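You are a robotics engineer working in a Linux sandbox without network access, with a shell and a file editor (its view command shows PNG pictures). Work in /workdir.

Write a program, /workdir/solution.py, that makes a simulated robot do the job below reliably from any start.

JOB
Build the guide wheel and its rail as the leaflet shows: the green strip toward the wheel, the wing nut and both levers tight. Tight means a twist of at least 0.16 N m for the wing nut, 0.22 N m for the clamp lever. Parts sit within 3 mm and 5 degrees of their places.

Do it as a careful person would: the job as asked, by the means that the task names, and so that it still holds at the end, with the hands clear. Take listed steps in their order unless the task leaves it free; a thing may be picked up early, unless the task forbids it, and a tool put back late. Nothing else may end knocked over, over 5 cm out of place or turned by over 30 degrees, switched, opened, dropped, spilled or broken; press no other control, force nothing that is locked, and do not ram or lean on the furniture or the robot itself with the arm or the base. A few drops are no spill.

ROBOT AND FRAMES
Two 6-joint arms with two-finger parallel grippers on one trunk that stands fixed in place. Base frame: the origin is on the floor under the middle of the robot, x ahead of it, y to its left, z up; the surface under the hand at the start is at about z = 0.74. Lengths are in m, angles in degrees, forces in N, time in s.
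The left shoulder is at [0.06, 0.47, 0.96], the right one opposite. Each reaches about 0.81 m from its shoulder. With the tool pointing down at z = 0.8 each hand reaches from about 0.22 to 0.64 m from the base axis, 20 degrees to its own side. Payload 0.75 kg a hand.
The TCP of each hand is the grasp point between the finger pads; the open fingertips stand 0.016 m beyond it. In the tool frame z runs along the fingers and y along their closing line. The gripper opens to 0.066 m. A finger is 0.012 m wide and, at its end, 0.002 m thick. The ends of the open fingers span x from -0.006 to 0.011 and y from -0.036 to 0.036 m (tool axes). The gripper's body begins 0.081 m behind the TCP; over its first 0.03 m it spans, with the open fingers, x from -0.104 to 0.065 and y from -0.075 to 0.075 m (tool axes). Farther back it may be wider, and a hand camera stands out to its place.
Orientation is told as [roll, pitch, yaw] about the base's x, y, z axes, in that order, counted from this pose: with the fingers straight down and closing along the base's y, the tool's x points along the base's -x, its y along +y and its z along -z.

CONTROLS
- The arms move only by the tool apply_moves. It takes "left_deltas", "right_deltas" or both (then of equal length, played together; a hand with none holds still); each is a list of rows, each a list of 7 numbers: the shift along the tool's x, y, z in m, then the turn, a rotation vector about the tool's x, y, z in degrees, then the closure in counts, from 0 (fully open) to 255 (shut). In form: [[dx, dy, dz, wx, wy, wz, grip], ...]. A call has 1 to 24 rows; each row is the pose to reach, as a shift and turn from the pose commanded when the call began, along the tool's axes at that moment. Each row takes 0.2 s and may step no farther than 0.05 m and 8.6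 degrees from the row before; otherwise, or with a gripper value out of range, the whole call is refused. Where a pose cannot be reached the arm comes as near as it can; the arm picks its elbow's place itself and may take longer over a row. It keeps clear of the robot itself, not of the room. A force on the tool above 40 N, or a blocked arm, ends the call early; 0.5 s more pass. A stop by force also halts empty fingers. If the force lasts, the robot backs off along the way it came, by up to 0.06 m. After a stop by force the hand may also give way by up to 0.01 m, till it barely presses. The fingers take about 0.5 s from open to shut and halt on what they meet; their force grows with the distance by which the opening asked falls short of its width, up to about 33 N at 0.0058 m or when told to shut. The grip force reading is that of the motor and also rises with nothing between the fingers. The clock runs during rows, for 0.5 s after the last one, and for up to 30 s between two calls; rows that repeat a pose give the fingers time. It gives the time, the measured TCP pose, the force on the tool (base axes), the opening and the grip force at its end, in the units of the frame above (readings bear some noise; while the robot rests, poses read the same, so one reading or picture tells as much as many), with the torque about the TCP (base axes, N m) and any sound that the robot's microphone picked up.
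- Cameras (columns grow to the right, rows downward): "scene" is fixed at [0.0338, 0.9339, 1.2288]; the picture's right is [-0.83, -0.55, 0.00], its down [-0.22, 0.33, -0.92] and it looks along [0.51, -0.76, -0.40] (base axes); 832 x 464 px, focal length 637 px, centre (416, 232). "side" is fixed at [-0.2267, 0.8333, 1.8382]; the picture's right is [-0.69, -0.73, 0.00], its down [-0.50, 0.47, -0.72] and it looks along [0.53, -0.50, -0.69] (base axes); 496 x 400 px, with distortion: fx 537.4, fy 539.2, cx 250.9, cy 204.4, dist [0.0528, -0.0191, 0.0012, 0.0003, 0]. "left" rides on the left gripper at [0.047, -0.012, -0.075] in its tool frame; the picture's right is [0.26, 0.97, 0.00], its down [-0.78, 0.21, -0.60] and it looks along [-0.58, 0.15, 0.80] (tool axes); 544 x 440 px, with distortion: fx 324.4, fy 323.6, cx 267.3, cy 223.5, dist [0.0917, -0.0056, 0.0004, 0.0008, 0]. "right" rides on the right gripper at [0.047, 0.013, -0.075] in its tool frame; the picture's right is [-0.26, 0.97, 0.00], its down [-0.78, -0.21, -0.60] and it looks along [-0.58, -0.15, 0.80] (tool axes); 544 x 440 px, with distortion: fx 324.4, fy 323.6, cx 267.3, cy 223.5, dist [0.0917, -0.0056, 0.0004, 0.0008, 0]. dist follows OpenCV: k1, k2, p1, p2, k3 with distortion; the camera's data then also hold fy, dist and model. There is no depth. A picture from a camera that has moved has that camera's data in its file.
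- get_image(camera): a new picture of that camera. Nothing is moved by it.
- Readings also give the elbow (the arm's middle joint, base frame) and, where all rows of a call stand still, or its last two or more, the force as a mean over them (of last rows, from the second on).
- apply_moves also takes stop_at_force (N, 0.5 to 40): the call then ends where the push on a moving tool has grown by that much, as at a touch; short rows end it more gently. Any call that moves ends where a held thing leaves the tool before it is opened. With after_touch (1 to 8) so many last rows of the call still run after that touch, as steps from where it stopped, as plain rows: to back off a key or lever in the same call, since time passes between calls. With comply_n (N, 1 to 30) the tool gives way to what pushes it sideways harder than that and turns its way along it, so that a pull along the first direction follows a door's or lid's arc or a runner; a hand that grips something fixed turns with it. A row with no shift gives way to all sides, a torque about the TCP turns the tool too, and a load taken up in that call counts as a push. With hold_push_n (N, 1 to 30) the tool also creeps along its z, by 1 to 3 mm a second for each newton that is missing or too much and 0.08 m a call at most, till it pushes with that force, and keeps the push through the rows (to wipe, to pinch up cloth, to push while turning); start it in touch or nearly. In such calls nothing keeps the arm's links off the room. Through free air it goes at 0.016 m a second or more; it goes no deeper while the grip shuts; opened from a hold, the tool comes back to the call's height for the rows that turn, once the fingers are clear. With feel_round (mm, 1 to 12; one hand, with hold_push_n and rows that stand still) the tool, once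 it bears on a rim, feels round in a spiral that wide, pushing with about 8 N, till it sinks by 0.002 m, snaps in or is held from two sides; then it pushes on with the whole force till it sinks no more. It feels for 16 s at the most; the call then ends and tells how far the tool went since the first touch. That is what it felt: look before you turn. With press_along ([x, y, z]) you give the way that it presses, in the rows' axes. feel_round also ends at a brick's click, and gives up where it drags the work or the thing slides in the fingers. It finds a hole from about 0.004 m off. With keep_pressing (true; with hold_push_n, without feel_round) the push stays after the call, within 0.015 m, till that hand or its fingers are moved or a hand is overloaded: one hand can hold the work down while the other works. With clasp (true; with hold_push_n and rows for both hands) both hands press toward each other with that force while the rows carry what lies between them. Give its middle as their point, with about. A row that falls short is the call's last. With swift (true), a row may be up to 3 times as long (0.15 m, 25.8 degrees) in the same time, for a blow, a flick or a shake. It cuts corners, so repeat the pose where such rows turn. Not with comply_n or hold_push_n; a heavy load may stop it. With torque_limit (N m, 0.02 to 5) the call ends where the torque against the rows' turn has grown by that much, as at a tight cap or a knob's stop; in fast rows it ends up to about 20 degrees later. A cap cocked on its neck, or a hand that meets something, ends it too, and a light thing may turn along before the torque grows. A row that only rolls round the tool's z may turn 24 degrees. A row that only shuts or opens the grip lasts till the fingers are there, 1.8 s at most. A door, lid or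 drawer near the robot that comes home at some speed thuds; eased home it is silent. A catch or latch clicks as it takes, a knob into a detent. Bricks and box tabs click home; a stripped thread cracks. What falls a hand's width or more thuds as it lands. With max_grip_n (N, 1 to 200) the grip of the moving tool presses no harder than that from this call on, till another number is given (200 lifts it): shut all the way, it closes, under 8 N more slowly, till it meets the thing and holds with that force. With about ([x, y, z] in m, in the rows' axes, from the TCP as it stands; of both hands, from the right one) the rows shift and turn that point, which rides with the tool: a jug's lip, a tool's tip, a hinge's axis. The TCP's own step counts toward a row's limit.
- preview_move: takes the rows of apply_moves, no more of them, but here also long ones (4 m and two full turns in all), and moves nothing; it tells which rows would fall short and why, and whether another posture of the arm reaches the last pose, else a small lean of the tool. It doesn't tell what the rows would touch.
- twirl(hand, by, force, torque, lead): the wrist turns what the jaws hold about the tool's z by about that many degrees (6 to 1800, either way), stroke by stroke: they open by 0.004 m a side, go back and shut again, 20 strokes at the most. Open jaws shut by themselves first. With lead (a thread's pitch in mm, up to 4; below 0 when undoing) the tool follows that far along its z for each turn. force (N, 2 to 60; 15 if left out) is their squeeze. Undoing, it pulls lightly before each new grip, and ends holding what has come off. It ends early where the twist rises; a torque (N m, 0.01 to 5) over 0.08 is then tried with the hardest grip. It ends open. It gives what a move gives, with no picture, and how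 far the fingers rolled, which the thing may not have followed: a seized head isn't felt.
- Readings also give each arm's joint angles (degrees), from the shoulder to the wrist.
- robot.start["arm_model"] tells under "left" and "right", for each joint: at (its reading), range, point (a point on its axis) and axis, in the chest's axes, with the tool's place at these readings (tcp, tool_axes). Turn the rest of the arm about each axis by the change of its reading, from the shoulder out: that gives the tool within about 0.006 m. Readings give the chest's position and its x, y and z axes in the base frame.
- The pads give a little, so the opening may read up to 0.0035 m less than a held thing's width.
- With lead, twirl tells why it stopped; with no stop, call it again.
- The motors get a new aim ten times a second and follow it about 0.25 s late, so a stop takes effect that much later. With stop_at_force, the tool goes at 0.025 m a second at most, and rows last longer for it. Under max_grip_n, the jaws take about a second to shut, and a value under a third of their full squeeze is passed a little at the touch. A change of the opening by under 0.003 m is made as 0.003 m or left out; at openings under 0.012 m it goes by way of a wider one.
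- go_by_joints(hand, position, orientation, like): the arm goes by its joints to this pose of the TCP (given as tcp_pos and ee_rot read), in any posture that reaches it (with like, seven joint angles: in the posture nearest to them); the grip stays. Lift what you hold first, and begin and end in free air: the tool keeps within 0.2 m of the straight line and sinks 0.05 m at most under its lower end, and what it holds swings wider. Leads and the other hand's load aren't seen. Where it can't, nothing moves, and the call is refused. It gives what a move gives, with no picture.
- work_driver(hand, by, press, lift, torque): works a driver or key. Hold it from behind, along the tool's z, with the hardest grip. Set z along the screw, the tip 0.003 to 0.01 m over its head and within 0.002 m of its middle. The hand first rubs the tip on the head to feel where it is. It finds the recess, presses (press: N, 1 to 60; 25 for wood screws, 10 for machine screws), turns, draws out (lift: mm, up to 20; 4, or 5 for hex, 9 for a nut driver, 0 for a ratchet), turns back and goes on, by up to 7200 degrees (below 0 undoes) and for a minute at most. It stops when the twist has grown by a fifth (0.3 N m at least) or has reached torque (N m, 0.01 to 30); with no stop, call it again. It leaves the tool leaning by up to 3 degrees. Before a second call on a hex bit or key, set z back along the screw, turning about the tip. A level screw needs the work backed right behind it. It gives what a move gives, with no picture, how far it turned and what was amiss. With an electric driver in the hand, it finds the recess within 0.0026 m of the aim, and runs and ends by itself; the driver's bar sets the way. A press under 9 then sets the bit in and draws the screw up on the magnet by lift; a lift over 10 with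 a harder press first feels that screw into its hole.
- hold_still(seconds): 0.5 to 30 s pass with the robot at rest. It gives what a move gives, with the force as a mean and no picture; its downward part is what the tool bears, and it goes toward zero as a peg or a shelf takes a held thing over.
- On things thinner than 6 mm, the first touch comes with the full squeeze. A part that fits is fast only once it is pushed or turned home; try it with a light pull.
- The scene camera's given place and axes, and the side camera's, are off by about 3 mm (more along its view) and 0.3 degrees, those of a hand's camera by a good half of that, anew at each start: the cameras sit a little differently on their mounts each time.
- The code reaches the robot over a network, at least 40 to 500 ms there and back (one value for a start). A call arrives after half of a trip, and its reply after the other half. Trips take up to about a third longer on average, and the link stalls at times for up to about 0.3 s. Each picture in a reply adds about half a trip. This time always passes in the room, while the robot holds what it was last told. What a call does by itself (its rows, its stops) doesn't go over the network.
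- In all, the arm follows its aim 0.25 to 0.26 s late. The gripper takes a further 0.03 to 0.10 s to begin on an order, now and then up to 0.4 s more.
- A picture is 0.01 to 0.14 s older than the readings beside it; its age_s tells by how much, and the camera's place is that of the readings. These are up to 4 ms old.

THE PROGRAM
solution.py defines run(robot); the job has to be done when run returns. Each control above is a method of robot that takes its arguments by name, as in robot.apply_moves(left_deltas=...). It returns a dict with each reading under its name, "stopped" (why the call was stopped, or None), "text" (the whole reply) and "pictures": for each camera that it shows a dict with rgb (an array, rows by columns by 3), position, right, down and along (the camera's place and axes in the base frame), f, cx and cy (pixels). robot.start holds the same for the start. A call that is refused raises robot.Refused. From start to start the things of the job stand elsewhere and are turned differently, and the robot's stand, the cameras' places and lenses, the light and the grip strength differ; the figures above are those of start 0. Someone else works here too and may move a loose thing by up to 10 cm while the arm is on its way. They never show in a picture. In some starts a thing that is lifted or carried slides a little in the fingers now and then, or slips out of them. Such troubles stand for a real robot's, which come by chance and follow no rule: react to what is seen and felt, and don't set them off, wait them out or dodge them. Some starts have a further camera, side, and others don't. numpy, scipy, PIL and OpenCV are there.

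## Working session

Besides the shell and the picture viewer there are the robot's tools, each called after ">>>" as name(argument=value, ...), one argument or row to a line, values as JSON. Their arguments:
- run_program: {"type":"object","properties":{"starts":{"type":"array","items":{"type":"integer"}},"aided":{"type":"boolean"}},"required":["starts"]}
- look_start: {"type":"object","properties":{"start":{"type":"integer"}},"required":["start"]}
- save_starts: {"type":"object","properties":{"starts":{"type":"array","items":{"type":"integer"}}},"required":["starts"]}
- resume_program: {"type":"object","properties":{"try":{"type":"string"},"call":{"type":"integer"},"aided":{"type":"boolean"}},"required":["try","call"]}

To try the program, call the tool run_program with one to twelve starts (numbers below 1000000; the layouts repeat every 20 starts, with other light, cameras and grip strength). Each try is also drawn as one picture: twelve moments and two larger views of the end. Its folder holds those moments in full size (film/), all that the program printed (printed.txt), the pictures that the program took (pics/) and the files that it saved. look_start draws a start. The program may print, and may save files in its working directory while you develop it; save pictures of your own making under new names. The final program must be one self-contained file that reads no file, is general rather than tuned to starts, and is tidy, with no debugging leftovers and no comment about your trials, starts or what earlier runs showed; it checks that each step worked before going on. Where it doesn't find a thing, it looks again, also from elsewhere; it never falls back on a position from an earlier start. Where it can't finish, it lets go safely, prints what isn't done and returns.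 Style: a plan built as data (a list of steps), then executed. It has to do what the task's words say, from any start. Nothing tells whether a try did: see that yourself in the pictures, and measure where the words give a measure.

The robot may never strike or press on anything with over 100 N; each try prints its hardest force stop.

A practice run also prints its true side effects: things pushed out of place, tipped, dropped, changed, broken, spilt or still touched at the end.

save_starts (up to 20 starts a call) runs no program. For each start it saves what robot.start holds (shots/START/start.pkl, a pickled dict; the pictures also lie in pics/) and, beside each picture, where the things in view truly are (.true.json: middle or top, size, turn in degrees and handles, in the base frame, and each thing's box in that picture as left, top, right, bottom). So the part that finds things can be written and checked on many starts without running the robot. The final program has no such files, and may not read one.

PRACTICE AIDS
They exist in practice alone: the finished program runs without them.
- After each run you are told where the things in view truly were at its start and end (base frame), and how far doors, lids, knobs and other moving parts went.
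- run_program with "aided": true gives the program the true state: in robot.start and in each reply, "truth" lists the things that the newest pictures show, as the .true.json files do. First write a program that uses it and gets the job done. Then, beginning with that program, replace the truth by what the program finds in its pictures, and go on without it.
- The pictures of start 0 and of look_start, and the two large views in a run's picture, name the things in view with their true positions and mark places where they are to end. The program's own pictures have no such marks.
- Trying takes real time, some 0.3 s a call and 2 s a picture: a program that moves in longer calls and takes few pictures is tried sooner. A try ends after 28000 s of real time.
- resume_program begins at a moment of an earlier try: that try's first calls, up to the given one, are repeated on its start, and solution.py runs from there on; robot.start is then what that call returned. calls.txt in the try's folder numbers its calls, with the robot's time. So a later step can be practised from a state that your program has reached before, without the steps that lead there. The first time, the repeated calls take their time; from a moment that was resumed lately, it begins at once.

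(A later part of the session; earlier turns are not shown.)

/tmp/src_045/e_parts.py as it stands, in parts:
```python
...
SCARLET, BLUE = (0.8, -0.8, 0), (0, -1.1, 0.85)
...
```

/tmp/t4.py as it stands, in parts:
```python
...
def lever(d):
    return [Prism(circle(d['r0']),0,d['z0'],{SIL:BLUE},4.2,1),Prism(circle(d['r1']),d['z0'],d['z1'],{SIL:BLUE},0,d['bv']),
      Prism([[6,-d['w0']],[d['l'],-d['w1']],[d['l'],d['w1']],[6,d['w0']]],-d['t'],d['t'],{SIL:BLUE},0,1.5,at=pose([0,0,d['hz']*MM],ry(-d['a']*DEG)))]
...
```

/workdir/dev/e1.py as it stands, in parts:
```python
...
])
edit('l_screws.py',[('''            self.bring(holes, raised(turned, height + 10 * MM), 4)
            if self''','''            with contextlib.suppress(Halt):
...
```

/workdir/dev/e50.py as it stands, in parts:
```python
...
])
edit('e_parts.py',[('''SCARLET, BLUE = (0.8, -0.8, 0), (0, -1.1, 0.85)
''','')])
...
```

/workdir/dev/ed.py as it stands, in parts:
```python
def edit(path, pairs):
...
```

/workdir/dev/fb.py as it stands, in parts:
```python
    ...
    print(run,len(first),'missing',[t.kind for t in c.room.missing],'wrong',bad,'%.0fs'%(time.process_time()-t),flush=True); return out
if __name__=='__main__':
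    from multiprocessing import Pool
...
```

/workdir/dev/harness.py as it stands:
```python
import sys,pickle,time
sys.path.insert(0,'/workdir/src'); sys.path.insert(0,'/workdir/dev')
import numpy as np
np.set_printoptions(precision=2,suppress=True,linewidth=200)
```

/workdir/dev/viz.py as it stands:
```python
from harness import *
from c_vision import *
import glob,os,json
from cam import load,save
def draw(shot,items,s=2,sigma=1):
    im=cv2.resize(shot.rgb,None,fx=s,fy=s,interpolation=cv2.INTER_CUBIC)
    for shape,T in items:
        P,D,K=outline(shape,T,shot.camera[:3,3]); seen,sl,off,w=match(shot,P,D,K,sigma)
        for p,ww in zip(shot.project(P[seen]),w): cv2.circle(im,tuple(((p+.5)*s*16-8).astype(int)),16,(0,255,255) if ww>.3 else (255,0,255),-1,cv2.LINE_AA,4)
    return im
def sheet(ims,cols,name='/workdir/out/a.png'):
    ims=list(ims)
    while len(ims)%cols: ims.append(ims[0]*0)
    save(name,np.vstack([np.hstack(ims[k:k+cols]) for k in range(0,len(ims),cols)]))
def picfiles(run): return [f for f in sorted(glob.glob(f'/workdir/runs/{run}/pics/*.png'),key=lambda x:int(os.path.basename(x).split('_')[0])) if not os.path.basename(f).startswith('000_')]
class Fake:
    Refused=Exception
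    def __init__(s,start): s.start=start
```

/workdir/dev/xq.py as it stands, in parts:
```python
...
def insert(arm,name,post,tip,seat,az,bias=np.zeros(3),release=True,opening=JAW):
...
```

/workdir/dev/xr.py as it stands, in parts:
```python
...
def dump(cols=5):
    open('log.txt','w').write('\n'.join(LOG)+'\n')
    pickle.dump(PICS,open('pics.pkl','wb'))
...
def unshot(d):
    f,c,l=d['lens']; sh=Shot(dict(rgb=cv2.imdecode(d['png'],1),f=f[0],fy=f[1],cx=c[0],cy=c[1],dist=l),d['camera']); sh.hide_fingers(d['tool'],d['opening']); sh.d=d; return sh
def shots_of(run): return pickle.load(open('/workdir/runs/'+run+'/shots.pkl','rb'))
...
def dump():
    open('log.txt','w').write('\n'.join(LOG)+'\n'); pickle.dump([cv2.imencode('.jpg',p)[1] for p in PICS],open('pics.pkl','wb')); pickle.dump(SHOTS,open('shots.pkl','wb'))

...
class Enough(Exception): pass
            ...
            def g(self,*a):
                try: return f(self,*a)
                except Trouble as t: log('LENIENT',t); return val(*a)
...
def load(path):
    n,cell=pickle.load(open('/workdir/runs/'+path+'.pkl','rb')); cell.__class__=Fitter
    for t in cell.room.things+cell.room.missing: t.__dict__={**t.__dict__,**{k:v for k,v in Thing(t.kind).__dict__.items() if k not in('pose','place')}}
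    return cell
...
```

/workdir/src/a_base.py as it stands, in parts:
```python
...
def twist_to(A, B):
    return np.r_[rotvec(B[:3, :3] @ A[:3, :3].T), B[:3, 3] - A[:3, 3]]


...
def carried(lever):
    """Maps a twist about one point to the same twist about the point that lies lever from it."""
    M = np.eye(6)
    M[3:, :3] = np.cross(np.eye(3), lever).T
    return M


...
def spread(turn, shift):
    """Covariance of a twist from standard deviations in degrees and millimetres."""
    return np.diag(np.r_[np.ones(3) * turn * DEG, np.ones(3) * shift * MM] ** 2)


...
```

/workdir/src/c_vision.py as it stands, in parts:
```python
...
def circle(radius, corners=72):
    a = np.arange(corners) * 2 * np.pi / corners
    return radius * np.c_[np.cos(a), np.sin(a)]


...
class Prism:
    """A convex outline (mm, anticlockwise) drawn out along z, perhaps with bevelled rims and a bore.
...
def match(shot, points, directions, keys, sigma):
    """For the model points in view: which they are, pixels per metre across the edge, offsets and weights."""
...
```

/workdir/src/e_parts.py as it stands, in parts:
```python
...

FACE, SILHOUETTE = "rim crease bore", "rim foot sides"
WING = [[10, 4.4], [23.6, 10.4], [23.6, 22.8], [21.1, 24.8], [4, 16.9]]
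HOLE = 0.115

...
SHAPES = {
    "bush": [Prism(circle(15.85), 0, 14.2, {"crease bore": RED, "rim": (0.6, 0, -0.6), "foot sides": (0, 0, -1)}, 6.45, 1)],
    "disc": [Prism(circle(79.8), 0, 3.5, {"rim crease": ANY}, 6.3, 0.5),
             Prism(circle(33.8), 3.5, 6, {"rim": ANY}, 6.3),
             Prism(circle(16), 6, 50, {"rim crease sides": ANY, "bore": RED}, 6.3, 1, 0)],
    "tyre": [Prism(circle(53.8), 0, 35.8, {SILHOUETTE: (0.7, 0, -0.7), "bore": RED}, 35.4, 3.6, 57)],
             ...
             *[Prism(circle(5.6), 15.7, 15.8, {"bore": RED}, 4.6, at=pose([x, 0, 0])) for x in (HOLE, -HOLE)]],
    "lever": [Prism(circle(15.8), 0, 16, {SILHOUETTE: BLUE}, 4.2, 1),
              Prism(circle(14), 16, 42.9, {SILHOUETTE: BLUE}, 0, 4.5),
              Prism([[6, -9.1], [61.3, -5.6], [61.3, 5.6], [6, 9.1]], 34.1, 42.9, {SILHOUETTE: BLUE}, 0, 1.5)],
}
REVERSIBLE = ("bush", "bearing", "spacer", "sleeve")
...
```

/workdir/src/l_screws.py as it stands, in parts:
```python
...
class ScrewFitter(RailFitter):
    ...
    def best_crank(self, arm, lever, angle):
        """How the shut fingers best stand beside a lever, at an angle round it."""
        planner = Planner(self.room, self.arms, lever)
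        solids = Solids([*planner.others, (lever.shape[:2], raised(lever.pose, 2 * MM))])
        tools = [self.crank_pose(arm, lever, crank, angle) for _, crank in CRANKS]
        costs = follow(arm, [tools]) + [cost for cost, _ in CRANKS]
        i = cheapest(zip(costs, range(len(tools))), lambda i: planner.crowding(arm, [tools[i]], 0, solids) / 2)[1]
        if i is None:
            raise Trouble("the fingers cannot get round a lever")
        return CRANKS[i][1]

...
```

View /workdir/out/a.png

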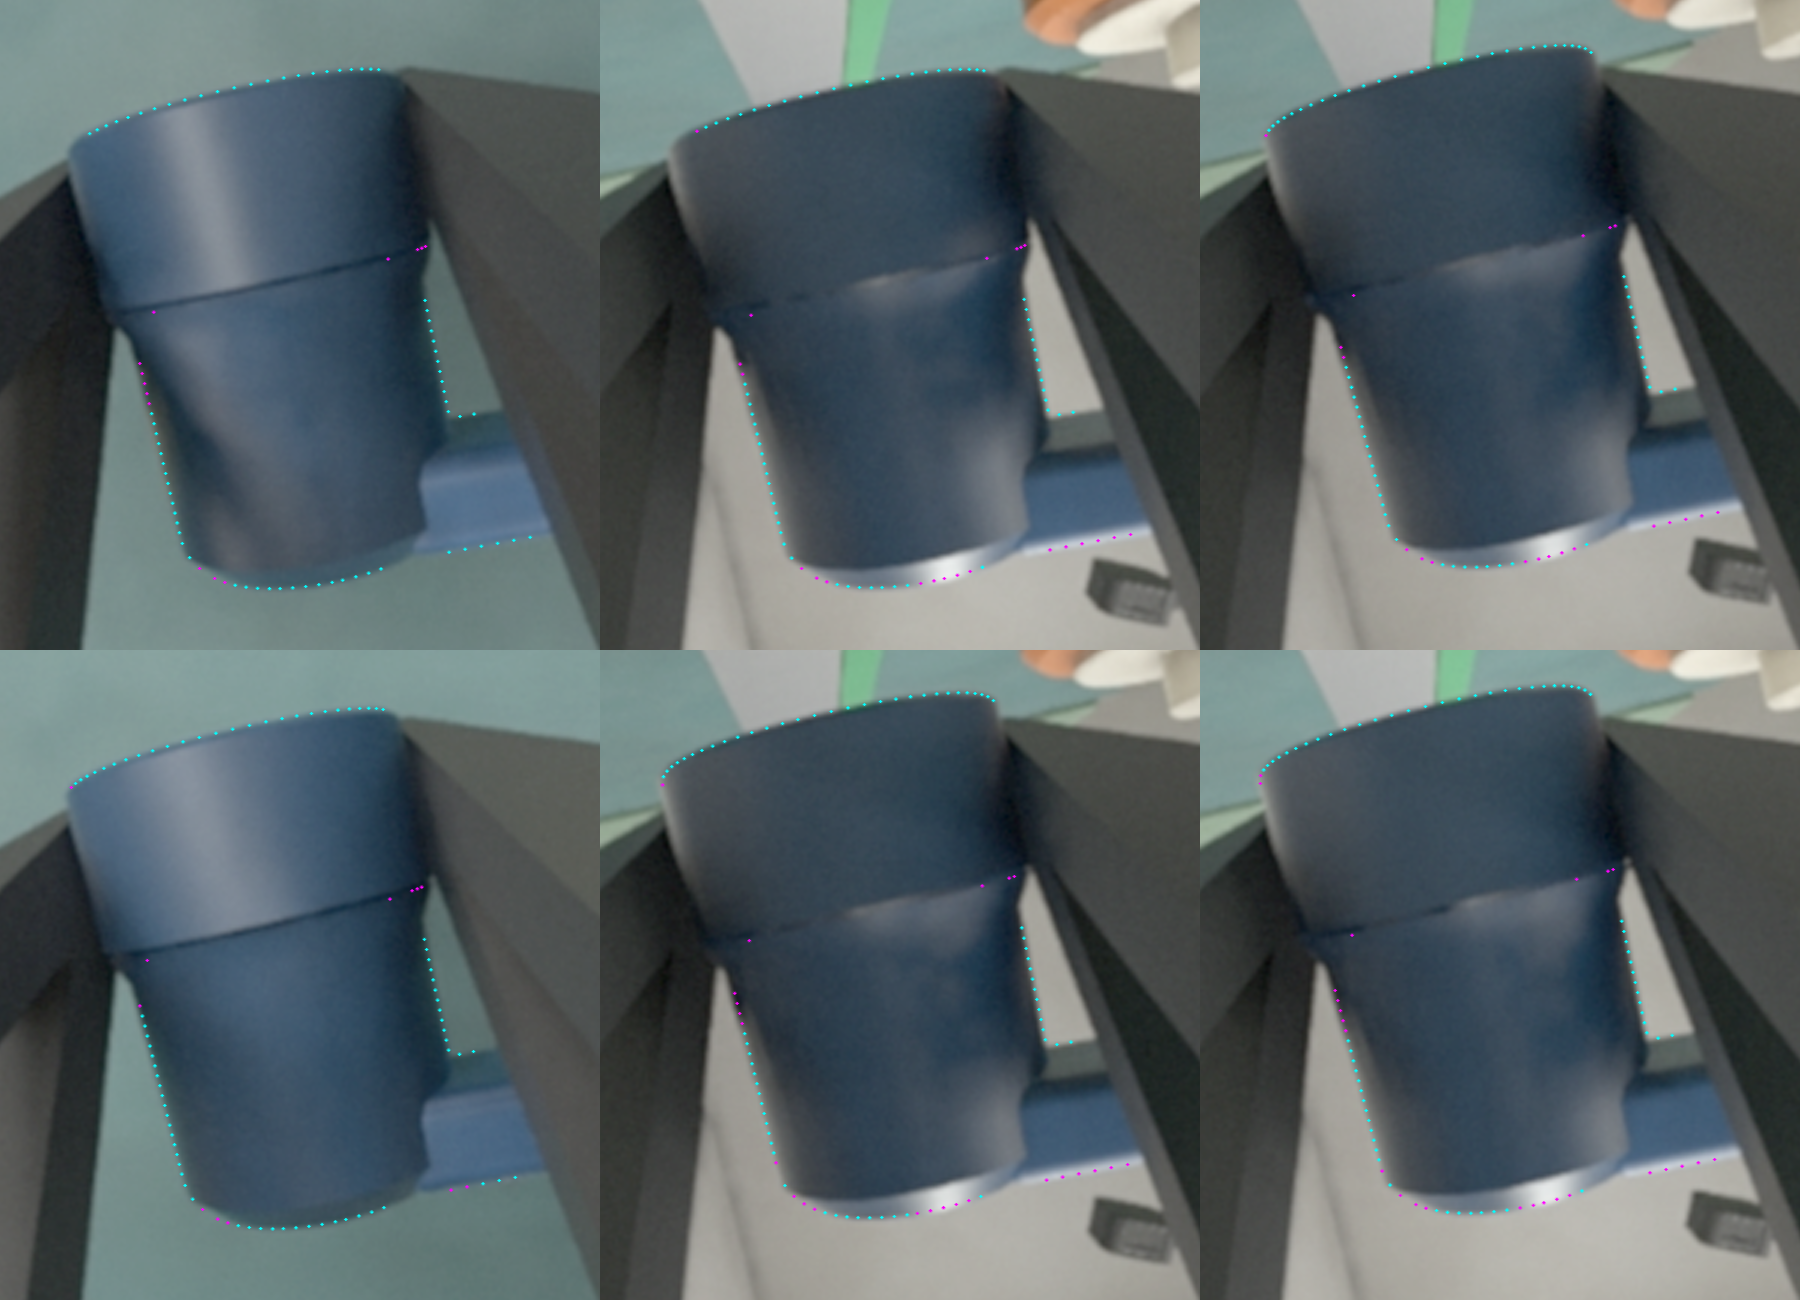

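```bash
cd /workdir/dev && cat > holds.py <<'E'
import glob,re,sys,numpy as np
for f in sorted(sum([glob.glob('/workdir/runs/%s*/log.txt'%p) for p in sys.argv[1:]],[])):
    for l in open(f):
        m=re.match(r'\s+see (\d+) s(\d+) hold (\w+) ([\d.]+)/(\d+) \[(.*?)\] \[(.*?)\].*?(?:#(\d+) of \[(.*))?$',l.rstrip())
        if m:
            r,t=[np.linalg.norm(np.array(m[i].split(),float)) for i in (6,7)]
            if r>4 or t>2.5:
                sup=m[9] and [int(x) for x in m[9].rstrip(']').split()]
                print(f.split('/')[-2][:3],f.split('start')[1][:-8],m[1],'s'+m[2],m[3],m[4],'rot %.0f shift %.1f'%(r,t),m[8] and '#%s ratio %.2f (%d)'%(m[8],float(m[4])*int(m[5])/max(sup[0],1),sup[0]))
E
python3 holds.py 051 047 045 046 044
```

```text
045 20 99 s151 lever 0.41 rot 17 shift 7.5 #4 ratio 1.15 (42)
045 22 105 s161 lever 0.51 rot 12 shift 5.8 #2 ratio 1.29 (50)
045 22 106 s162 lever 0.45 rot 3 shift 4.9 None
045 26 94 s154 lever 0.09 rot 15 shift 4.2 #9 ratio 1.84 (6)
045 26 95 s155 lever 0.09 rot 14 shift 4.7 #9 ratio 1.36 (8)
045 27 13 s53 tyre 0.53 rot 4 shift 6.1 #6 ratio 1.14 (35)
045 27 96 s148 lever 0.41 rot 14 shift 6.5 #2 ratio 1.29 (42)
045 30 25 s72 hub 0.50 rot 2 shift 5.0 None
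045 30 76 s132 rail 0.91 rot 1 shift 2.5 None
045 31 59 s110 sleeve 0.49 rot 0 shift 4.9 #5 ratio 3.09 (19)
045 31 77 s131 rail 0.81 rot 1 shift 3.2 None
045 31 85 s140 lever 0.39 rot 24 shift 2.0 #4 ratio 2.71 (17)
045 31 86 s141 lever 0.52 rot 8 shift 2.8 None
045 31 92 s151 lever 0.51 rot 5 shift 4.2 #2 ratio 2.60 (22)
045 31 93 s152 lever 0.59 rot 6 shift 2.7 #2 ratio 1.18 (60)
045 31 96 s155 lever 0.52 rot 4 shift 4.3 #5 ratio 1.21 (51)
045 31 105 s168 lever 0.51 rot 5 shift 4.2 #2 ratio 2.34 (24)
045 31 121 s187 lever 0.53 rot 13 shift 5.3 #2 ratio 1.27 (56)
045 33 52 s120 lever 0.02 rot 1 shift 4.7 #5 ratio 2.52 (1)
045 33 53 s121 lever 0.01 rot 0 shift 4.8 #5 ratio 0.63 (2)
045 33 66 s188 sleeve 0.53 rot 2 shift 2.5 None
045 34 14 s57 tyre 0.70 rot 1 shift 2.6 None
045 34 87 s145 rail 0.80 rot 1 shift 2.9 None
045 34 88 s146 rail 0.66 rot 1 shift 2.8 None
045 34 116 s180 lever 0.58 rot 4 shift 0.4 None
045 35 59 s134 lever 0.70 rot 4 shift 1.4 None
045 35 65 s141 sleeve 0.67 rot 2 shift 3.2 None
045 35 90 s177 rail 0.74 rot 1 shift 2.7 None
045 35 112 s204 lever 0.61 rot 5 shift 4.4 None
045 37 17 s59 tyre 0.67 rot 1 shift 2.9 None
045 37 110 s170 lever 0.52 rot 11 shift 6.1 #2 ratio 1.13 (58)
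045 37 112 s172 lever 0.42 rot 3 shift 4.7 None
045 39 4 s40 bush 0.71 rot 9 shift 3.0 None
047 41 82 s156 lever 0.51 rot 10 shift 8.0 #37 ratio 10.05 (7)
047 41 104 s182 lever 0.48 rot 15 shift 6.7 #4 ratio 1.19 (55)
047 41 105 s183 lever 0.34 rot 9 shift 2.3 #2 ratio 1.23 (35)
047 41 106 s184 lever 0.40 rot 16 shift 7.6 #8 ratio 1.61 (30)
047 41 116 s200 lever 0.43 rot 13 shift 6.7 #2 ratio 1.20 (50)
047 44 12 s52 tyre 0.62 rot 1 shift 2.7 None
047 44 87 s137 lever 0.37 rot 11 shift 5.2 #2 ratio 1.14 (44)
047 45 29 s94 spacer 0.66 rot 11 shift 2.2 #2 ratio 1.17 (39)
047 46 17 s61 tyre 0.50 rot 4 shift 6.5 #6 ratio 1.11 (36)
047 46 114 s180 lever 0.55 rot 14 shift 5.4 #4 ratio 1.18 (59)
047 49 106 s166 lever 0.45 rot 15 shift 7.2 #4 ratio 1.15 (53)
047 52 13 s53 tyre 0.55 rot 5 shift 7.0 #6 ratio 1.32 (30)
047 52 18 s59 tyre 0.66 rot 2 shift 2.8 #5 ratio 1.19 (45)
047 52 68 s120 sleeve 0.76 rot 0 shift 4.2 #5 ratio 1.53 (53)
047 52 86 s141 rail 0.79 rot 1 shift 2.5 None
047 52 87 s142 rail 0.82 rot 1 shift 3.1 None
047 52 97 s155 lever 0.43 rot 4 shift 1.7 None
047 52 108 s168 lever 0.53 rot 5 shift 0.4 None
047 53 12 s52 tyre 0.68 rot 1 shift 2.6 None
047 56 55 s105 sleeve 0.67 rot 0 shift 4.1 None
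047 56 94 s155 lever 0.52 rot 12 shift 6.5 #2 ratio 1.16 (57)
047 56 105 s168 lever 0.62 rot 4 shift 1.8 #1 ratio 1.31 (84)
047 56 110 s174 lever 0.49 rot 11 shift 5.6 #2 ratio 1.31 (46)
047 58 63 s129 lever 0.48 rot 5 shift 2.1 None
047 58 100 s173 lever 0.51 rot 4 shift 0.6 None
047 58 111 s185 lever 0.53 rot 11 shift 5.7 #2 ratio 1.36 (51)
047 59 17 s57 tyre 0.73 rot 1 shift 2.8 None
047 59 85 s139 rail 0.62 rot 3 shift 6.6 #2 ratio 1.54 (141)
047 59 86 s140 rail 0.84 rot 3 shift 6.3 None
047 59 96 s153 lever 0.36 rot 14 shift 5.5 #4 ratio 1.17 (38)
047 59 98 s155 lever 0.52 rot 3 shift 4.6 None
051 200 108 s163 lever 0.70 rot 46 shift 9.2 #14 ratio 3.95 (14)
051 201 119 s187 lever 0.54 rot 9 shift 2.9 #39 ratio 2.26 (16)
051 201 125 s194 lever 0.79 rot 13 shift 4.8 #4 ratio 1.28 (56)
051 202 93 s148 lever 0.66 rot 15 shift 6.6 #4 ratio 1.22 (53)
051 202 105 s161 lever 0.60 rot 14 shift 6.7 #2 ratio 1.39 (42)
051 202 106 s162 lever 0.41 rot 8 shift 2.4 #2 ratio 1.17 (32)
051 202 107 s163 lever 0.64 rot 10 shift 5.8 #6 ratio 1.34 (43)
051 202 116 s178 lever 0.66 rot 16 shift 7.1 #4 ratio 1.14 (58)
051 202 128 s196 lever 0.57 rot 17 shift 7.1 #4 ratio 1.15 (50)
051 202 139 s213 lever 0.56 rot 17 shift 7.4 #4 ratio 1.27 (46)
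051 202 150 s230 lever 0.54 rot 18 shift 7.7 #4 ratio 1.18 (48)
051 202 161 s247 lever 0.53 rot 14 shift 6.7 #2 ratio 1.20 (47)
051 203 89 s142 lever 0.63 rot 8 shift 0.7 #7 ratio 1.33 (44)
051 203 99 s153 lever 0.76 rot 10 shift 5.5 #2 ratio 1.16 (61)
051 207 82 s133 lever 0.62 rot 12 shift 4.8 #2 ratio 1.15 (53)
051 207 84 s135 lever 0.53 rot 1 shift 3.8 None
051 208 8 s45 disc 0.60 rot 0 shift 5.2 #5 ratio 3.39 (40)
051 208 62 s110 lever 0.67 rot 4 shift 1.7 None
051 210 18 s60 tyre 0.70 rot 4 shift 3.0 None
051 210 74 s126 rail 0.91 rot 1 shift 3.7 None
051 210 111 s174 lever 0.57 rot 12 shift 5.9 #2 ratio 1.17 (49)
051 210 112 s175 lever 0.55 rot 4 shift 5.7 None
051 213 15 s59 tyre 0.47 rot 5 shift 6.7 #6 ratio 1.15 (31)
051 218 7 s47 lever 0.45 rot 26 shift 31.0 #42 ratio 3.00 (3)
051 218 8 s48 lever 0.31 rot 20 shift 15.9 #4 ratio 1.59 (8)
051 218 18 s60 tyre 0.62 rot 3 shift 4.8 #5 ratio 1.24 (39)
```

```bash
cd /workdir/dev && cat > mkhold.py <<'E'
"collect lever shots: holds (with the pose at shutting) and lying checks"
from xr import *
H=[];L=[]
for run in sorted(glob.glob('/workdir/runs/047_*')+glob.glob('/workdir/runs/051_*')):
    S=shots_of(run.split('/')[-1]); h0=None
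    for i,d in enumerate(S):
        d['id']='%s s%d'%(run.split('start')[1],i)
        if d['who'][0]=='check_hold' and d['thing']=='lever':
            if d['who'][1]=='take': h0=d['held']
            H.append((d,h0))
        if d['who'][0]=='check_lying' and d['work']=='lever': L.append(d)
pickle.dump((H,L),open('/workdir/out/lever.pkl','wb')); print(len(H),len(L))
E
python3 mkhold.py; cat > q4.py <<'E'
from xr import *
H,L=pickle.load(open('/workdir/out/lever.pkl','rb'))
base=SHAPES['lever']
def line(r,z): return Prism(circle(r),z-.05,z+.05,{"foot":ANY})
def test(name,shape,show=False):
    R=[];SC=[];out=[]
    for d,h0 in H:
        sh=unshot(d); T=d['tool']@h0
        axes = carried(T[:3,3] - put(d['tool'], PAD)) @ np.kron(np.eye(2), d['tool'][:3, :3]); doubt = axes @ spread([1.5, 3, 1.5], [2, 0.7, 2]) @ axes.T
        F=[Fit(sh,shape,d['tool']@s@h0,doubt,6) for s in SLIDES[:5]]; f=F[0]
        far=[g.support for g in F if np.linalg.norm(twist_to(f.pose,g.pose)[:3])>7*DEG]
        R.append(max(far+[0])/f.support); SC.append(f.score); out.append((round(R[-1],2),d['id'],round(f.score,2)))
    R=np.array(R); print(name,'score',np.percentile(SC,[10,25,50]).round(2),'ratio',np.percentile(R,[25,50,75,90]).round(2),'>1.12:',(R>1.12).sum(),'>1:',(R>1).sum(),'of',len(R),flush=True)
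    if show: print(*['%.2f %s (%.2f);'%o for o in sorted(out)[::-1][:22]])
if __name__=='__main__':
  V={'base':base,'collar':base+[line(15.85,15.6)],'ch39':base+[line(14.05,39.3)],'ch38':base+[line(14.05,38.3)],'ch40':base+[line(14.05,40.3)],'both':base+[line(15.85,15.6),line(14.05,39.3)]}
  for k in sys.argv[1:]: test(k,V[k],k in('base','both'))
E
(python3 q4.py base collar ch38 > /tmp/a.txt & python3 q4.py ch39 ch40 both > /tmp/b.txt; wait); cat /tmp/a.txt /tmp/b.txt
```

```text
204 266
base score [0.5  0.58 0.65] ratio [0.55 0.77 1.04 1.18] >1.12: 33 >1: 62 of 204
2.66 218 s48 (0.04); 2.03 41 s156 (0.07); 1.67 41 s157 (0.07); 1.63 210 s175 (0.40); 1.62 41 s175 (0.27); 1.57 207 s135 (0.32); 1.42 202 s197 (0.50); 1.41 202 s161 (0.49); 1.33 200 s164 (0.08); 1.32 202 s214 (0.48); 1.31 202 s179 (0.46); 1.29 58 s185 (0.54); 1.27 201 s194 (0.66); 1.26 202 s163 (0.53); 1.24 210 s176 (0.49); 1.23 202 s213 (0.51); 1.22 202 s148 (0.58); 1.21 52 s156 (0.26); 1.21 210 s174 (0.54); 1.20 56 s174 (0.54); 1.18 56 s154 (0.53); 1.18 46 s180 (0.64);
collar score [0.42 0.53 0.62] ratio [0.4  0.68 0.9  1.07] >1.12: 19 >1: 25 of 204
ch38 score [0.4  0.47 0.53] ratio [0.46 0.86 1.13 1.3 ] >1.12: 54 >1: 84 of 204
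ch39 score [0.42 0.51 0.58] ratio [0.53 0.77 1.01 1.14] >1.12: 24 >1: 52 of 204
ch40 score [0.44 0.5  0.56] ratio [0.63 0.85 1.16 1.28] >1.12: 60 >1: 77 of 204
both score [0.4  0.5  0.56] ratio [0.37 0.67 0.91 1.03] >1.12: 13 >1: 22 of 204
4.59 210 s175 (0.15); 2.63 218 s48 (0.04); 2.44 207 s135 (0.23); 2.40 210 s176 (0.27); 2.27 203 s142 (0.27); 2.03 202 s163 (0.31); 1.95 218 s47 (0.04); 1.63 200 s164 (0.06); 1.53 41 s157 (0.07); 1.41 41 s156 (0.07); 1.23 202 s179 (0.40); 1.23 202 s162 (0.35); 1.13 201 s194 (0.49); 1.09 202 s148 (0.50); 1.08 56 s155 (0.43); 1.07 41 s200 (0.44); 1.06 202 s180 (0.47); 1.05 41 s201 (0.52); 1.04 49 s153 (0.53); 1.04 202 s197 (0.44); 1.03 201 s188 (0.28); 1.02 56 s173 (0.56);
```

```bash
cd /workdir/dev && cat > q5.py <<'E'
from xr import *
H,L=pickle.load(open('/workdir/out/lever.pkl','rb'))
def make(p):
    return [Prism(circle(p['r0']), 0, p['z0'], {SILHOUETTE: BLUE}, 4.2, p['b0']),
            Prism(circle(p['r1']), p['z0'], p['z1'], {SILHOUETTE: BLUE}),
            Prism([[6, -p['w0']], [p['len'], -p['w1']], [p['len'], p['w1']], [6, p['w0']]], p['h0'], p['h1'], {SILHOUETTE: BLUE}, 0, p['b2']),
            Prism(circle(p['r2']), p['z1'], p['z2'], {SILHOUETTE: BLUE}),
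            Prism(circle(p['r0']+.05),p['zc'],p['zc']+.1,{"foot":ANY}),Prism(circle(p['r1']+.05),p['zl'],p['zl']+.1,{"foot":ANY})]
P=dict(r0=15.8,z0=16,b0=1,r1=14,z1=39.3,r2=11.5,z2=42.9,w0=9.1,w1=5.6,len=61.3,h0=34.1,h1=42.9,b2=1.5,zc=15.6,zl=39.3)
if __name__=='__main__':
  base=SHAPES['lever']; D=[]
  for d,h0 in H[::4]:
    sh=unshot(d); f=Fit(sh,base,d['tool']@h0,spread(1,1.5),5)
    if f.score>.55: D.append((sh,f.pose))
  for d in L[::5]:
    sh=unshot(d); fs=[Fit(sh,base,T,spread([1,1,3],2),6) for k,T,p in d['things'] if k=='lever' and not p]; f=max(fs,key=lambda f:f.support)
    if f.score>.55: D.append((sh,f.pose))
  print(len(D),flush=True)
  def ev(p):
    s=make(p); return np.mean([Fit(sh,s,T,spread(1,1),1.2).score for sh,T in D])
  best=ev(P); print(best,np.mean([Fit(sh,base,T,spread(1,1),1.2).score for sh,T in D]),flush=True); t0=time.time()
  for step in (.6,.3,.15):
    for k in P:
        for s in (step,-step):
            ok=False
            while time.time()-t0<520:
                q={**P,k:P[k]+s}; e=ev(q)
                if e<=best+2e-4: break
                best,P,ok=e,q,True
            if ok: break
    print(step,round(best,3),{k:round(v,2) for k,v in P.items()},flush=True)
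E
python3 q5.py
```

```text
81
0.5740432938141103 0.7027814160359708
0.6 0.665 {'r0': 15.8, 'z0': 17.2, 'b0': 1, 'r1': 14, 'z1': 39.9, 'r2': 10.9, 'z2': 42.9, 'w0': 8.5, 'w1': 6.2, 'len': 61.3, 'h0': 34.1, 'h1': 42.9, 'b2': 1.5, 'zc': 15.6, 'zl': 39.9}
0.3 0.695 {'r0': 15.8, 'z0': 16.9, 'b0': 1.3, 'r1': 14, 'z1': 39.9, 'r2': 10.9, 'z2': 42.9, 'w0': 8.8, 'w1': 5.6, 'len': 61.0, 'h0': 34.1, 'h1': 42.9, 'b2': 1.5, 'zc': 15.3, 'zl': 39.9}
0.15 0.703 {'r0': 15.8, 'z0': 17.05, 'b0': 1.15, 'r1': 14, 'z1': 39.9, 'r2': 11.05, 'z2': 42.9, 'w0': 8.8, 'w1': 5.6, 'len': 61.0, 'h0': 34.1, 'h1': 42.9, 'b2': 1.5, 'zc': 15.45, 'zl': 39.9}
```

```bash
cd /workdir/dev && cat > q6.py <<'E'
from q4 import *
import q5
P={'r0': 15.8, 'z0': 17, 'b0': 1.15, 'r1': 14, 'z1': 39.9, 'r2': 11, 'z2': 42.9, 'w0': 8.8, 'w1': 5.6, 'len': 61.0, 'h0': 34.1, 'h1': 42.9, 'b2': 1.5, 'zc': 15.45, 'zl': 39.9}
s=q5.make(P)
V={'new':s,'nolines':s[:4],'collar':s[:5],'chamf':s[:4]+s[5:]}
for k in sys.argv[1:]: test(k,V[k],k=='new')
E
(python3 q6.py new nolines > /tmp/a.txt & python3 q6.py collar chamf > /tmp/b.txt; wait); cat /tmp/a.txt /tmp/b.txt
```

```text
new score [0.47 0.61 0.69] ratio [0.32 0.51 0.67 0.78] >1.12: 11 >1: 13 of 204
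4.79 218 s48 (0.03); 4.05 210 s175 (0.16); 2.94 207 s135 (0.17); 2.65 203 s142 (0.26); 2.34 200 s164 (0.06); 2.27 210 s176 (0.26); 1.84 41 s157 (0.06); 1.68 202 s162 (0.30); 1.43 218 s47 (0.06); 1.28 41 s156 (0.07); 1.24 56 s167 (0.41); 1.08 201 s188 (0.25); 1.03 200 s163 (0.16); 0.93 41 s176 (0.38); 0.90 201 s187 (0.31); 0.84 202 s179 (0.48); 0.82 201 s194 (0.63); 0.79 59 s173 (0.71); 0.79 41 s181 (0.70); 0.79 218 s165 (0.70); 0.79 210 s173 (0.70); 0.78 46 s179 (0.71);
nolines score [0.47 0.6  0.69] ratio [0.38 0.69 0.89 1.03] >1.12: 14 >1: 26 of 204
collar score [0.45 0.58 0.69] ratio [0.33 0.56 0.71 0.9 ] >1.12: 10 >1: 14 of 204
chamf score [0.5  0.61 0.67] ratio [0.4  0.6  0.83 0.94] >1.12: 8 >1: 11 of 204
```

```bash
cd /workdir/dev && cat ed.py && cat > /tmp/e.py <<'E'
import sys; sys.path.insert(0,'/workdir/dev')
from ed import edit
edit('e_parts.py',[
('''    "lever": [Prism(circle(15.8), 0, 16, {SILHOUETTE: BLUE}, 4.2, 1),
              Prism(circle(14), 16, 42.9, {SILHOUETTE: BLUE}, 0, 4.5),
              Prism([[6, -9.1], [61.3, -5.6], [61.3, 5.6], [6, 9.1]], 34.1, 42.9, {SILHOUETTE: BLUE}, 0, 1.5)],
''','''    "lever": [Prism(circle(15.8), 0, 17, {SILHOUETTE: BLUE}, 4.2, 1.15), Prism(circle(15.85), 15.45, 15.55, SEAM),
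              Prism(circle(14), 17, 39.9, {SILHOUETTE: BLUE}), Prism(circle(14.05), 39.9, 40, SEAM),
              Prism(circle(11), 39.9, 42.9, {SILHOUETTE: BLUE}),
              Prism([[6, -8.8], [61, -5.6], [61, 5.6], [6, 8.8]], 34.1, 42.9, {SILHOUETTE: BLUE}, 0, 1.5)],
'''),
('FACE, SILHOUETTE = "rim crease bore", "rim foot sides"\n','FACE, SILHOUETTE = "rim crease bore", "rim foot sides"\nSEAM = {"foot": ANY}\n')])
edit('l_screws.py',[('lever.shape[:2]','lever.shape[:-1]')])
E
python3 /tmp/e.py; cat > q7.py <<'E'
from xr import *
ims=[]
for run,i in (('047_start52',53),('047_start46',61),('051_start213',59),('051_start218',60),('051_start210',60),('047_start52',59)):
    d=shots_of(run)[i]; sh=unshot(d); T=d['tool']@d['held']
    axes = carried(T[:3,3] - put(d['tool'], PAD)) @ np.kron(np.eye(2), d['tool'][:3, :3]); doubt = axes @ spread([1.5, 3, 1.5], [2, 0.7, 2]) @ axes.T
    F=[Fit(sh,SHAPES['tyre'],d['tool']@s@d['held'],doubt,6) for s in SLIDES]; print(run,d['who'][1],[round(f.support) for f in F])
    ims.append(np.vstack([draw(sh,[(SHAPES['tyre'],f.pose)],1)[:330] for f in (F[0],max(F,key=lambda f:f.support))]))
sheet(ims,3)
E
python3 q7.py
```

```text
def edit(path, pairs):
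    path='/workdir/src/'+path if '/' not in path else path
    s=open(path).read()
    for old,new in pairs:
        if isinstance(old,tuple):
            a=s.index(old[0]); b=s.index(old[1],a) if old[1] else len(s); s=s[:a]+new+s[b:]
        else:
            assert s.count(old)==1,(path,old,s.count(old)); s=s.replace(old,new)
    open(path,'w').write(s)
047_start52 check_holds [30, 38, 22, 22, 15, 34, 39, 30, 23, 10]
047_start46 check_holds [35, 37, 25, 14, 13, 34, 37, 28, 20, 7]
051_start213 check_holds [31, 32, 22, 15, 12, 30, 36, 23, 18, 8]
051_start218 check_holds [39, 24, 34, 11, 9, 49, 24, 28, 13, 9]
051_start210 check_holds [53, 54, 25, 14, 19, 52, 48, 24, 19, 14]
047_start52 take [45, 47, 33, 18, 12, 54, 44, 37, 19, 11]
```

View /workdir/out/a.png

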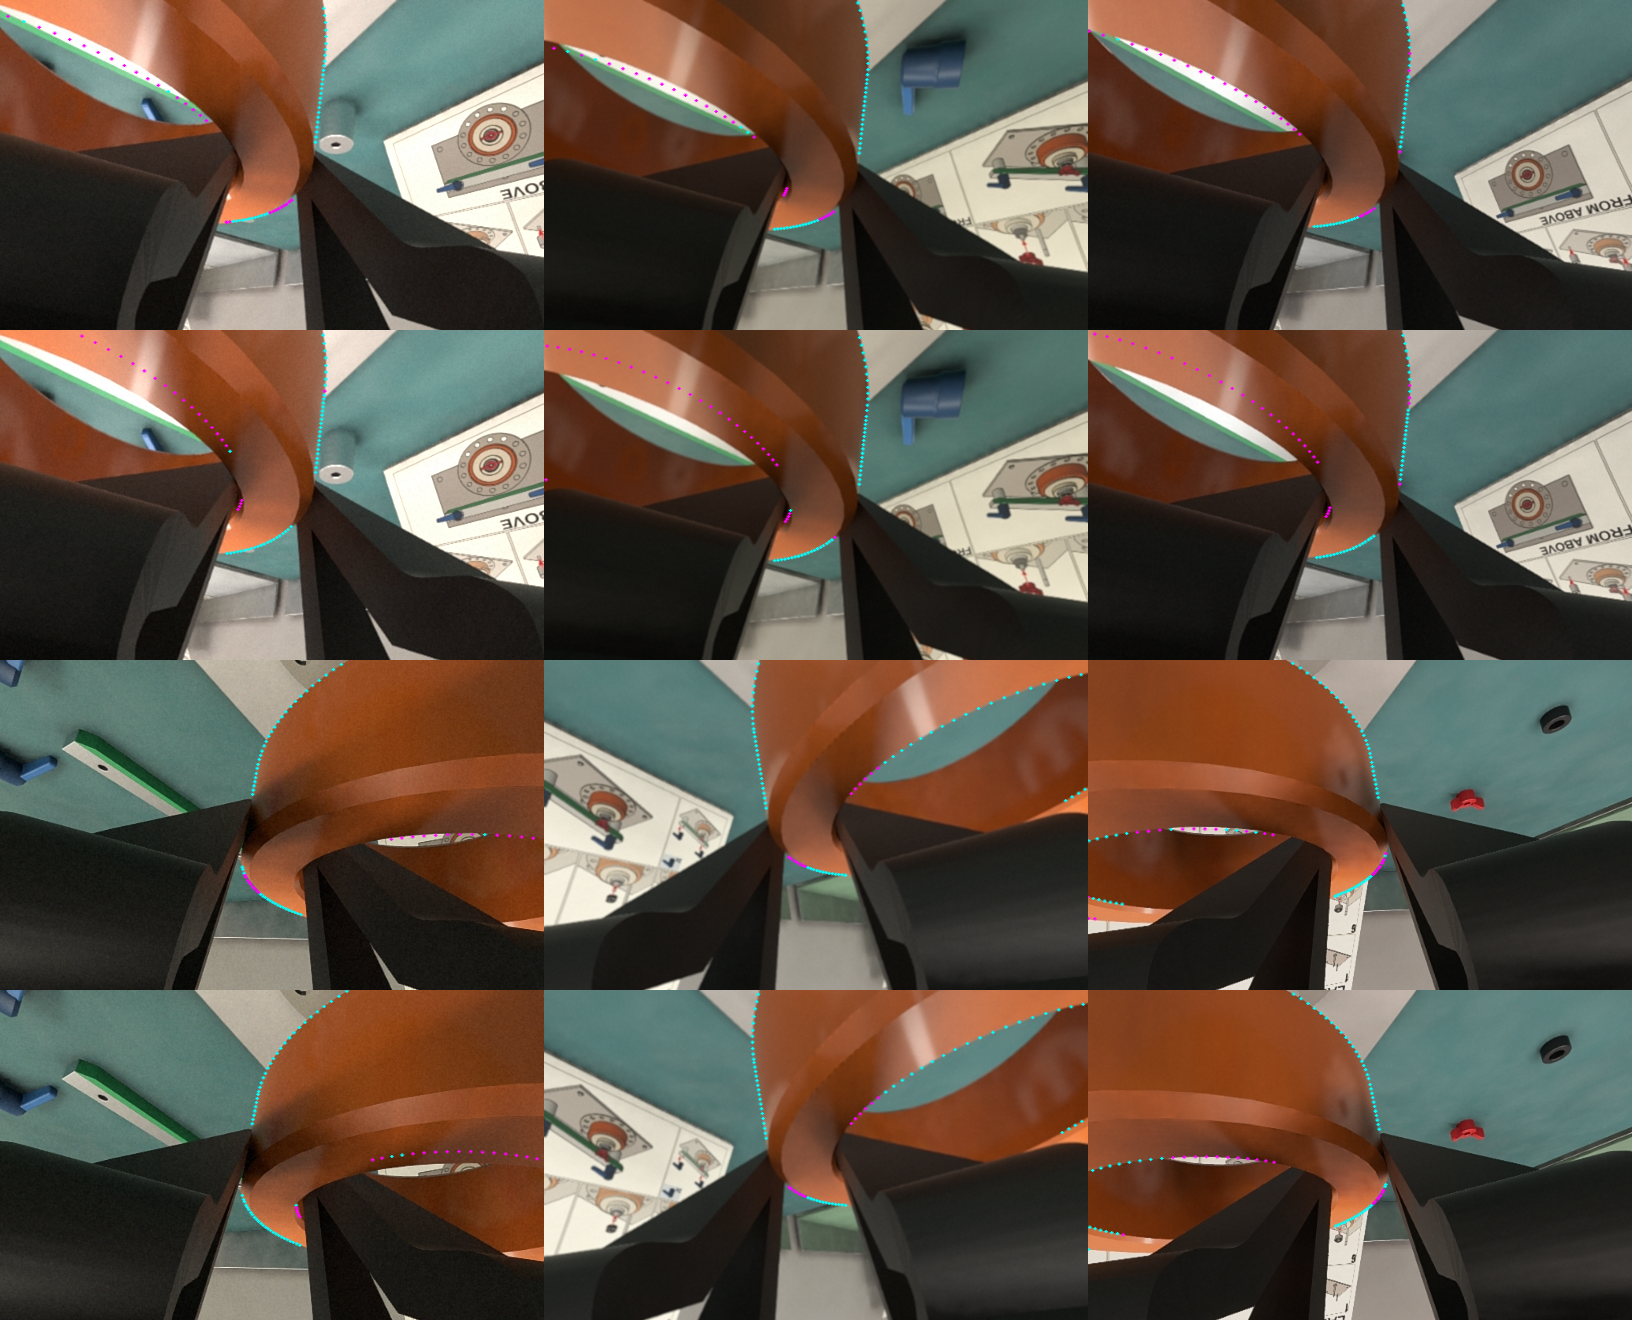

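```bash
cd /workdir/dev && cat > mkkind.py <<'E'
"collect shots of one kind with their fitted poses (from the next shot's state)"
from xr import *
import collections
D=collections.defaultdict(list)
for run in sorted(glob.glob('/workdir/runs/047_*')+glob.glob('/workdir/runs/051_*')):
    S=shots_of(run.split('/')[-1]); h0=None
    for i,d in enumerate(S):
        d['id']='%s s%d'%(run.split('start')[1],i); w=d['who'][0]
        if w=='check_hold' and d['thing']:
            if d['who'][1] in('take','take_rail'): h0=d['held']
            if d['thing']!='rail': D[d['thing']].append(('hold',d,d['tool']@h0,[(k,T) for k,T,p in d['things'] if p or k!=d['thing']]))
        elif w in('check_lying','check_post') and i+1<len(S) and d['work']:
            for (k,T,p),(k2,T2,p2) in zip(d['things'],S[i+1]['things']):
                if k==k2==d['work'] and np.abs(T-T2).max()>1e-9: D[k].append((w[6:],d,T2,[(a,U) for a,U,p in d['things'] if U is not T]))
for k in D: pickle.dump(D[k],open('/workdir/out/kind_%s.pkl'%k,'wb')); print(k,collections.Counter(x[0] for x in D[k]))
E
python3 mkkind.py; cat > shapefit.py <<'E'
from xr import *
def data(kind): return pickle.load(open('/workdir/out/kind_%s.pkl'%kind,'rb'))
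def others(d,oth): return [(FIXTURES,d['plate'])]+[(SHAPES[k],U) for k,U in oth if np.linalg.norm(U[:3,3]-d['tool'][:3,3])<.2]
def tune(kind,make,P,every=2,limit=500,steps=(.6,.3,.15)):
    D=[]
    for who,d,T,oth in data(kind)[::every]:
        sh=unshot(d); o=others(d,oth) if who=='post' else []; f=Fit(sh,SHAPES[kind],T,spread(1,1.5),5,o)
        if f.score>.45: D.append((sh,f.pose,o,f.score))
    ev=lambda p: (lambda s: np.mean([Fit(sh,s,T,spread(1,1),1.5,o).score for sh,T,o,_ in D]))(make(p))
    best=ev(P); print(len(D),'old %.3f start %.3f'%(np.mean([x[3] for x in D]),best),flush=True); t0=time.time()
    for step in steps:
        for k in P:
            for s in (step,-step):
                ok=False
                while time.time()-t0<limit:
                    q={**P,k:P[k]+s}; e=ev(q)
                    if e<=best+2e-4: break
                    best,P,ok=e,q,True
                if ok: break
        print(step,round(best,3),{k:round(v,2) for k,v in P.items()},flush=True)
def holdtest(kind,name,shape,n=12):
    R=[];SC=[];out=[];SH=[]
    for who,d,T,oth in data(kind):
        if who!='hold': continue
        sh=unshot(d); axes = carried(T[:3,3] - put(d['tool'], PAD)) @ np.kron(np.eye(2), d['tool'][:3, :3]); doubt = axes @ spread([1.5, 3, 1.5], [2, 0.7, 2]) @ axes.T
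        F=[Fit(sh,shape,d['tool']@s@inv(d['tool'])@T,doubt,6,others(d,oth)) for s in SLIDES]; f=F[0]
        far=[g.support for g in F if np.linalg.norm(twist_to(f.pose,g.pose)[3:])>.002 or np.linalg.norm(twist_to(f.pose,g.pose)[:3])>6*DEG and kind in THREADED]
        R.append(max(far+[0])/max(f.support,1)); SC.append(f.score); SH.append(np.linalg.norm(twist_to(T,f.pose)[3:])*1e3); out.append((round(R[-1],2),d['id'],round(f.score,2)))
    R=np.array(R); print(kind,name,'score',np.percentile(SC,[10,25,50]).round(2),'shift',np.percentile(SH,[50,90]).round(1),'ratio',np.percentile(R,[50,75,90]).round(2),'>1.12:',(R>1.12).sum(),'>1:',(R>1).sum(),'of',len(R))
    print('   ',*['%.2f %s (%.2f);'%o for o in sorted(out)[::-1][:n]],flush=True)
E
cat > q8.py <<'E'
from shapefit import *
K=(0.7,0,-0.7)
def make(p): return [Prism(circle(p['R']),p['c'],p['H']-p['c'],{SILHOUETTE:K,'crease':ANY},p['b']+3), Prism(circle(p['r']),0,p['H'],{'rim crease foot':ANY},p['b']+2), Prism(circle(p['b']+6),0,p['H'],{'bore':ANY},p['b'],p['bb'],p['cr']*10)]
if __name__=='__main__': tune('tyre',make,dict(R=53.8,c=3,H=35.8,r=50.8,b=35.4,bb=2,cr=6),2,400)
E
cat > q9.py <<'E'
from shapefit import *
for k in ('tyre','bush','disc','hub','bearing','spacer','nut','sleeve'): holdtest(k,'old',SHAPES[k],6)
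E
(python3 q8.py > /tmp/a.txt 2>&1 & timeout 500 python3 q9.py > /tmp/b.txt 2>&1; wait); cat /tmp/a.txt /tmp/b.txt
```

```text
bush Counter({'lying': 46, 'hold': 45, 'post': 22})
disc Counter({'lying': 45, 'hold': 44, 'post': 22})
tyre Counter({'lying': 55, 'hold': 52, 'post': 22})
hub Counter({'lying': 47, 'hold': 46, 'post': 22})
bearing Counter({'lying': 48, 'hold': 45, 'post': 22})
spacer Counter({'lying': 48, 'hold': 47, 'post': 22})
nut Counter({'post': 361, 'lying': 48, 'hold': 46})
sleeve Counter({'lying': 130, 'hold': 113, 'post': 40})
rail Counter({'lying': 156})
lever Counter({'lying': 247, 'post': 244, 'hold': 204})
65 old 0.717 start 0.647
0.6 0.675 {'R': 53.8, 'c': 3, 'H': 35.8, 'r': 50.8, 'b': 36.0, 'bb': 2, 'cr': 6}
0.3 0.675 {'R': 53.8, 'c': 3, 'H': 35.8, 'r': 50.8, 'b': 36.0, 'bb': 2, 'cr': 6}
0.15 0.683 {'R': 53.8, 'c': 3, 'H': 35.65, 'r': 50.8, 'b': 36.0, 'bb': 2, 'cr': 5.55}
tyre old score [0.51 0.57 0.66] shift [1.4 2.8] ratio [0.82 1.02 1.12] >1.12: 5 >1: 15 of 52
    2.04 201 s53 (0.03); 1.51 53 s53 (0.33); 1.24 218 s60 (0.54); 1.18 52 s53 (0.51); 1.17 46 s61 (0.51); 1.12 213 s59 (0.43);
bush old score [0.44 0.71 0.77] shift [0.5 1.6] ratio [0.41 0.46 0.92] >1.12: 3 >1: 4 of 45
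    1.77 208 s38 (0.38); 1.30 41 s62 (0.39); 1.13 201 s40 (0.38); 1.01 53 s40 (0.42); 0.98 213 s40 (0.39); 0.83 211 s41 (0.48);
disc old score [0.56 0.59 0.61] shift [0.3 0.6] ratio [0.31 0.37 0.43] >1.12: 1 >1: 1 of 44
    3.41 208 s45 (0.18); 0.75 208 s44 (0.64); 0.48 202 s54 (0.60); 0.47 59 s52 (0.56); 0.44 52 s46 (0.60); 0.43 59 s51 (0.70);
hub old score [0.54 0.58 0.61] shift [0.5 1. ] ratio [0.23 0.26 0.3 ] >1.12: 0 >1: 0 of 46
    0.48 59 s64 (0.48); 0.44 44 s58 (0.60); 0.41 59 s63 (0.59); 0.31 53 s58 (0.65); 0.31 49 s59 (0.55); 0.29 56 s64 (0.72);
bearing old score [0.61 0.64 0.69] shift [0.4 0.6] ratio [0.39 0.47 0.67] >1.12: 0 >1: 0 of 45
    0.89 44 s65 (0.49); 0.77 202 s71 (0.62); 0.76 210 s71 (0.61); 0.74 53 s64 (0.65); 0.73 56 s71 (0.54); 0.59 56 s70 (0.70);
spacer old score [0.55 0.65 0.72] shift [0.6 1.3] ratio [0.48 0.6  0.84] >1.12: 0 >1: 0 of 47
    1.00 200 s68 (0.55); 0.96 210 s78 (0.57); 0.87 44 s71 (0.56); 0.87 213 s76 (0.54); 0.86 44 s70 (0.54); 0.83 207 s70 (0.54);
nut old score [0.53 0.56 0.61] shift [0.8 1.2] ratio [0.58 0.72 0.8 ] >1.12: 0 >1: 0 of 46
    0.97 203 s84 (0.57); 0.93 46 s91 (0.53); 0.82 59 s87 (0.50); 0.81 202 s84 (0.52); 0.80 44 s77 (0.58); 0.80 44 s76 (0.64);
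sleeve old score [0.59 0.63 0.69] shift [0.4 1. ] ratio [0.33 0.4  0.5 ] >1.12: 0 >1: 0 of 113
    0.84 59 s121 (0.53); 0.65 52 s114 (0.74); 0.65 208 s136 (0.72); 0.63 52 s125 (0.56); 0.62 205 s111 (0.64); 0.58 208 s130 (0.52);
```

```bash
cd /workdir/dev && cat > q9.py <<'E'
from shapefit import *
import q8
s=q8.make({'R': 53.8, 'c': 3, 'H': 35.7, 'r': 50.8, 'b': 36.0, 'bb': 2, 'cr': 5.55})
holdtest('tyre','new',s,8)
ims=[]
for kind,shape,ids in (('tyre',s,('52 s53','218 s60','53 s53')),('bush',SHAPES['bush'],('208 s38','41 s62','201 s40'))):
  for who,d,T,oth in data(kind):
    if d['id'] in ids:
        sh=unshot(d); axes = carried(T[:3,3] - put(d['tool'], PAD)) @ np.kron(np.eye(2), d['tool'][:3, :3]); doubt = axes @ spread([1.5, 3, 1.5], [2, 0.7, 2]) @ axes.T
        F=[Fit(sh,shape,d['tool']@x@inv(d['tool'])@T,doubt,6) for x in SLIDES]; print(d['id'],[round(f.support) for f in F])
        ims.append(np.vstack([draw(sh,[(shape,f.pose)],1)[:300] if kind=='tyre' else draw(sh,[(shape,f.pose)],2)[100:400,280:824] for f in (F[0],max(F,key=lambda f:f.support))]))
sheet(ims,3)
E
python3 q9.py
```

```text
tyre new score [0.68 0.72 0.77] shift [1.9 3. ] ratio [0.35 0.38 0.42] >1.12: 2 >1: 2 of 52
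    2.94 201 s52 (0.32); 2.65 201 s53 (0.07); 0.50 53 s52 (0.43); 0.47 53 s53 (0.31); 0.42 218 s60 (0.81); 0.42 203 s60 (0.75); 0.41 52 s52 (0.79); 0.41 210 s48 (0.69);
52 s53 [91, 27, 29, 16, 11, 37, 32, 27, 23, 9]
53 s53 [39, 18, 19, 9, 10, 86, 17, 15, 9, 13]
218 s60 [127, 34, 27, 19, 20, 124, 53, 26, 24, 22]
41 s62 [41, 75, 41, 18, 37, 74, 53, 42, 10, 36]
201 s40 [38, 68, 40, 20, 35, 66, 66, 43, 12, 37]
208 s38 [39, 69, 41, 18, 37, 70, 68, 35, 17, 38]
```

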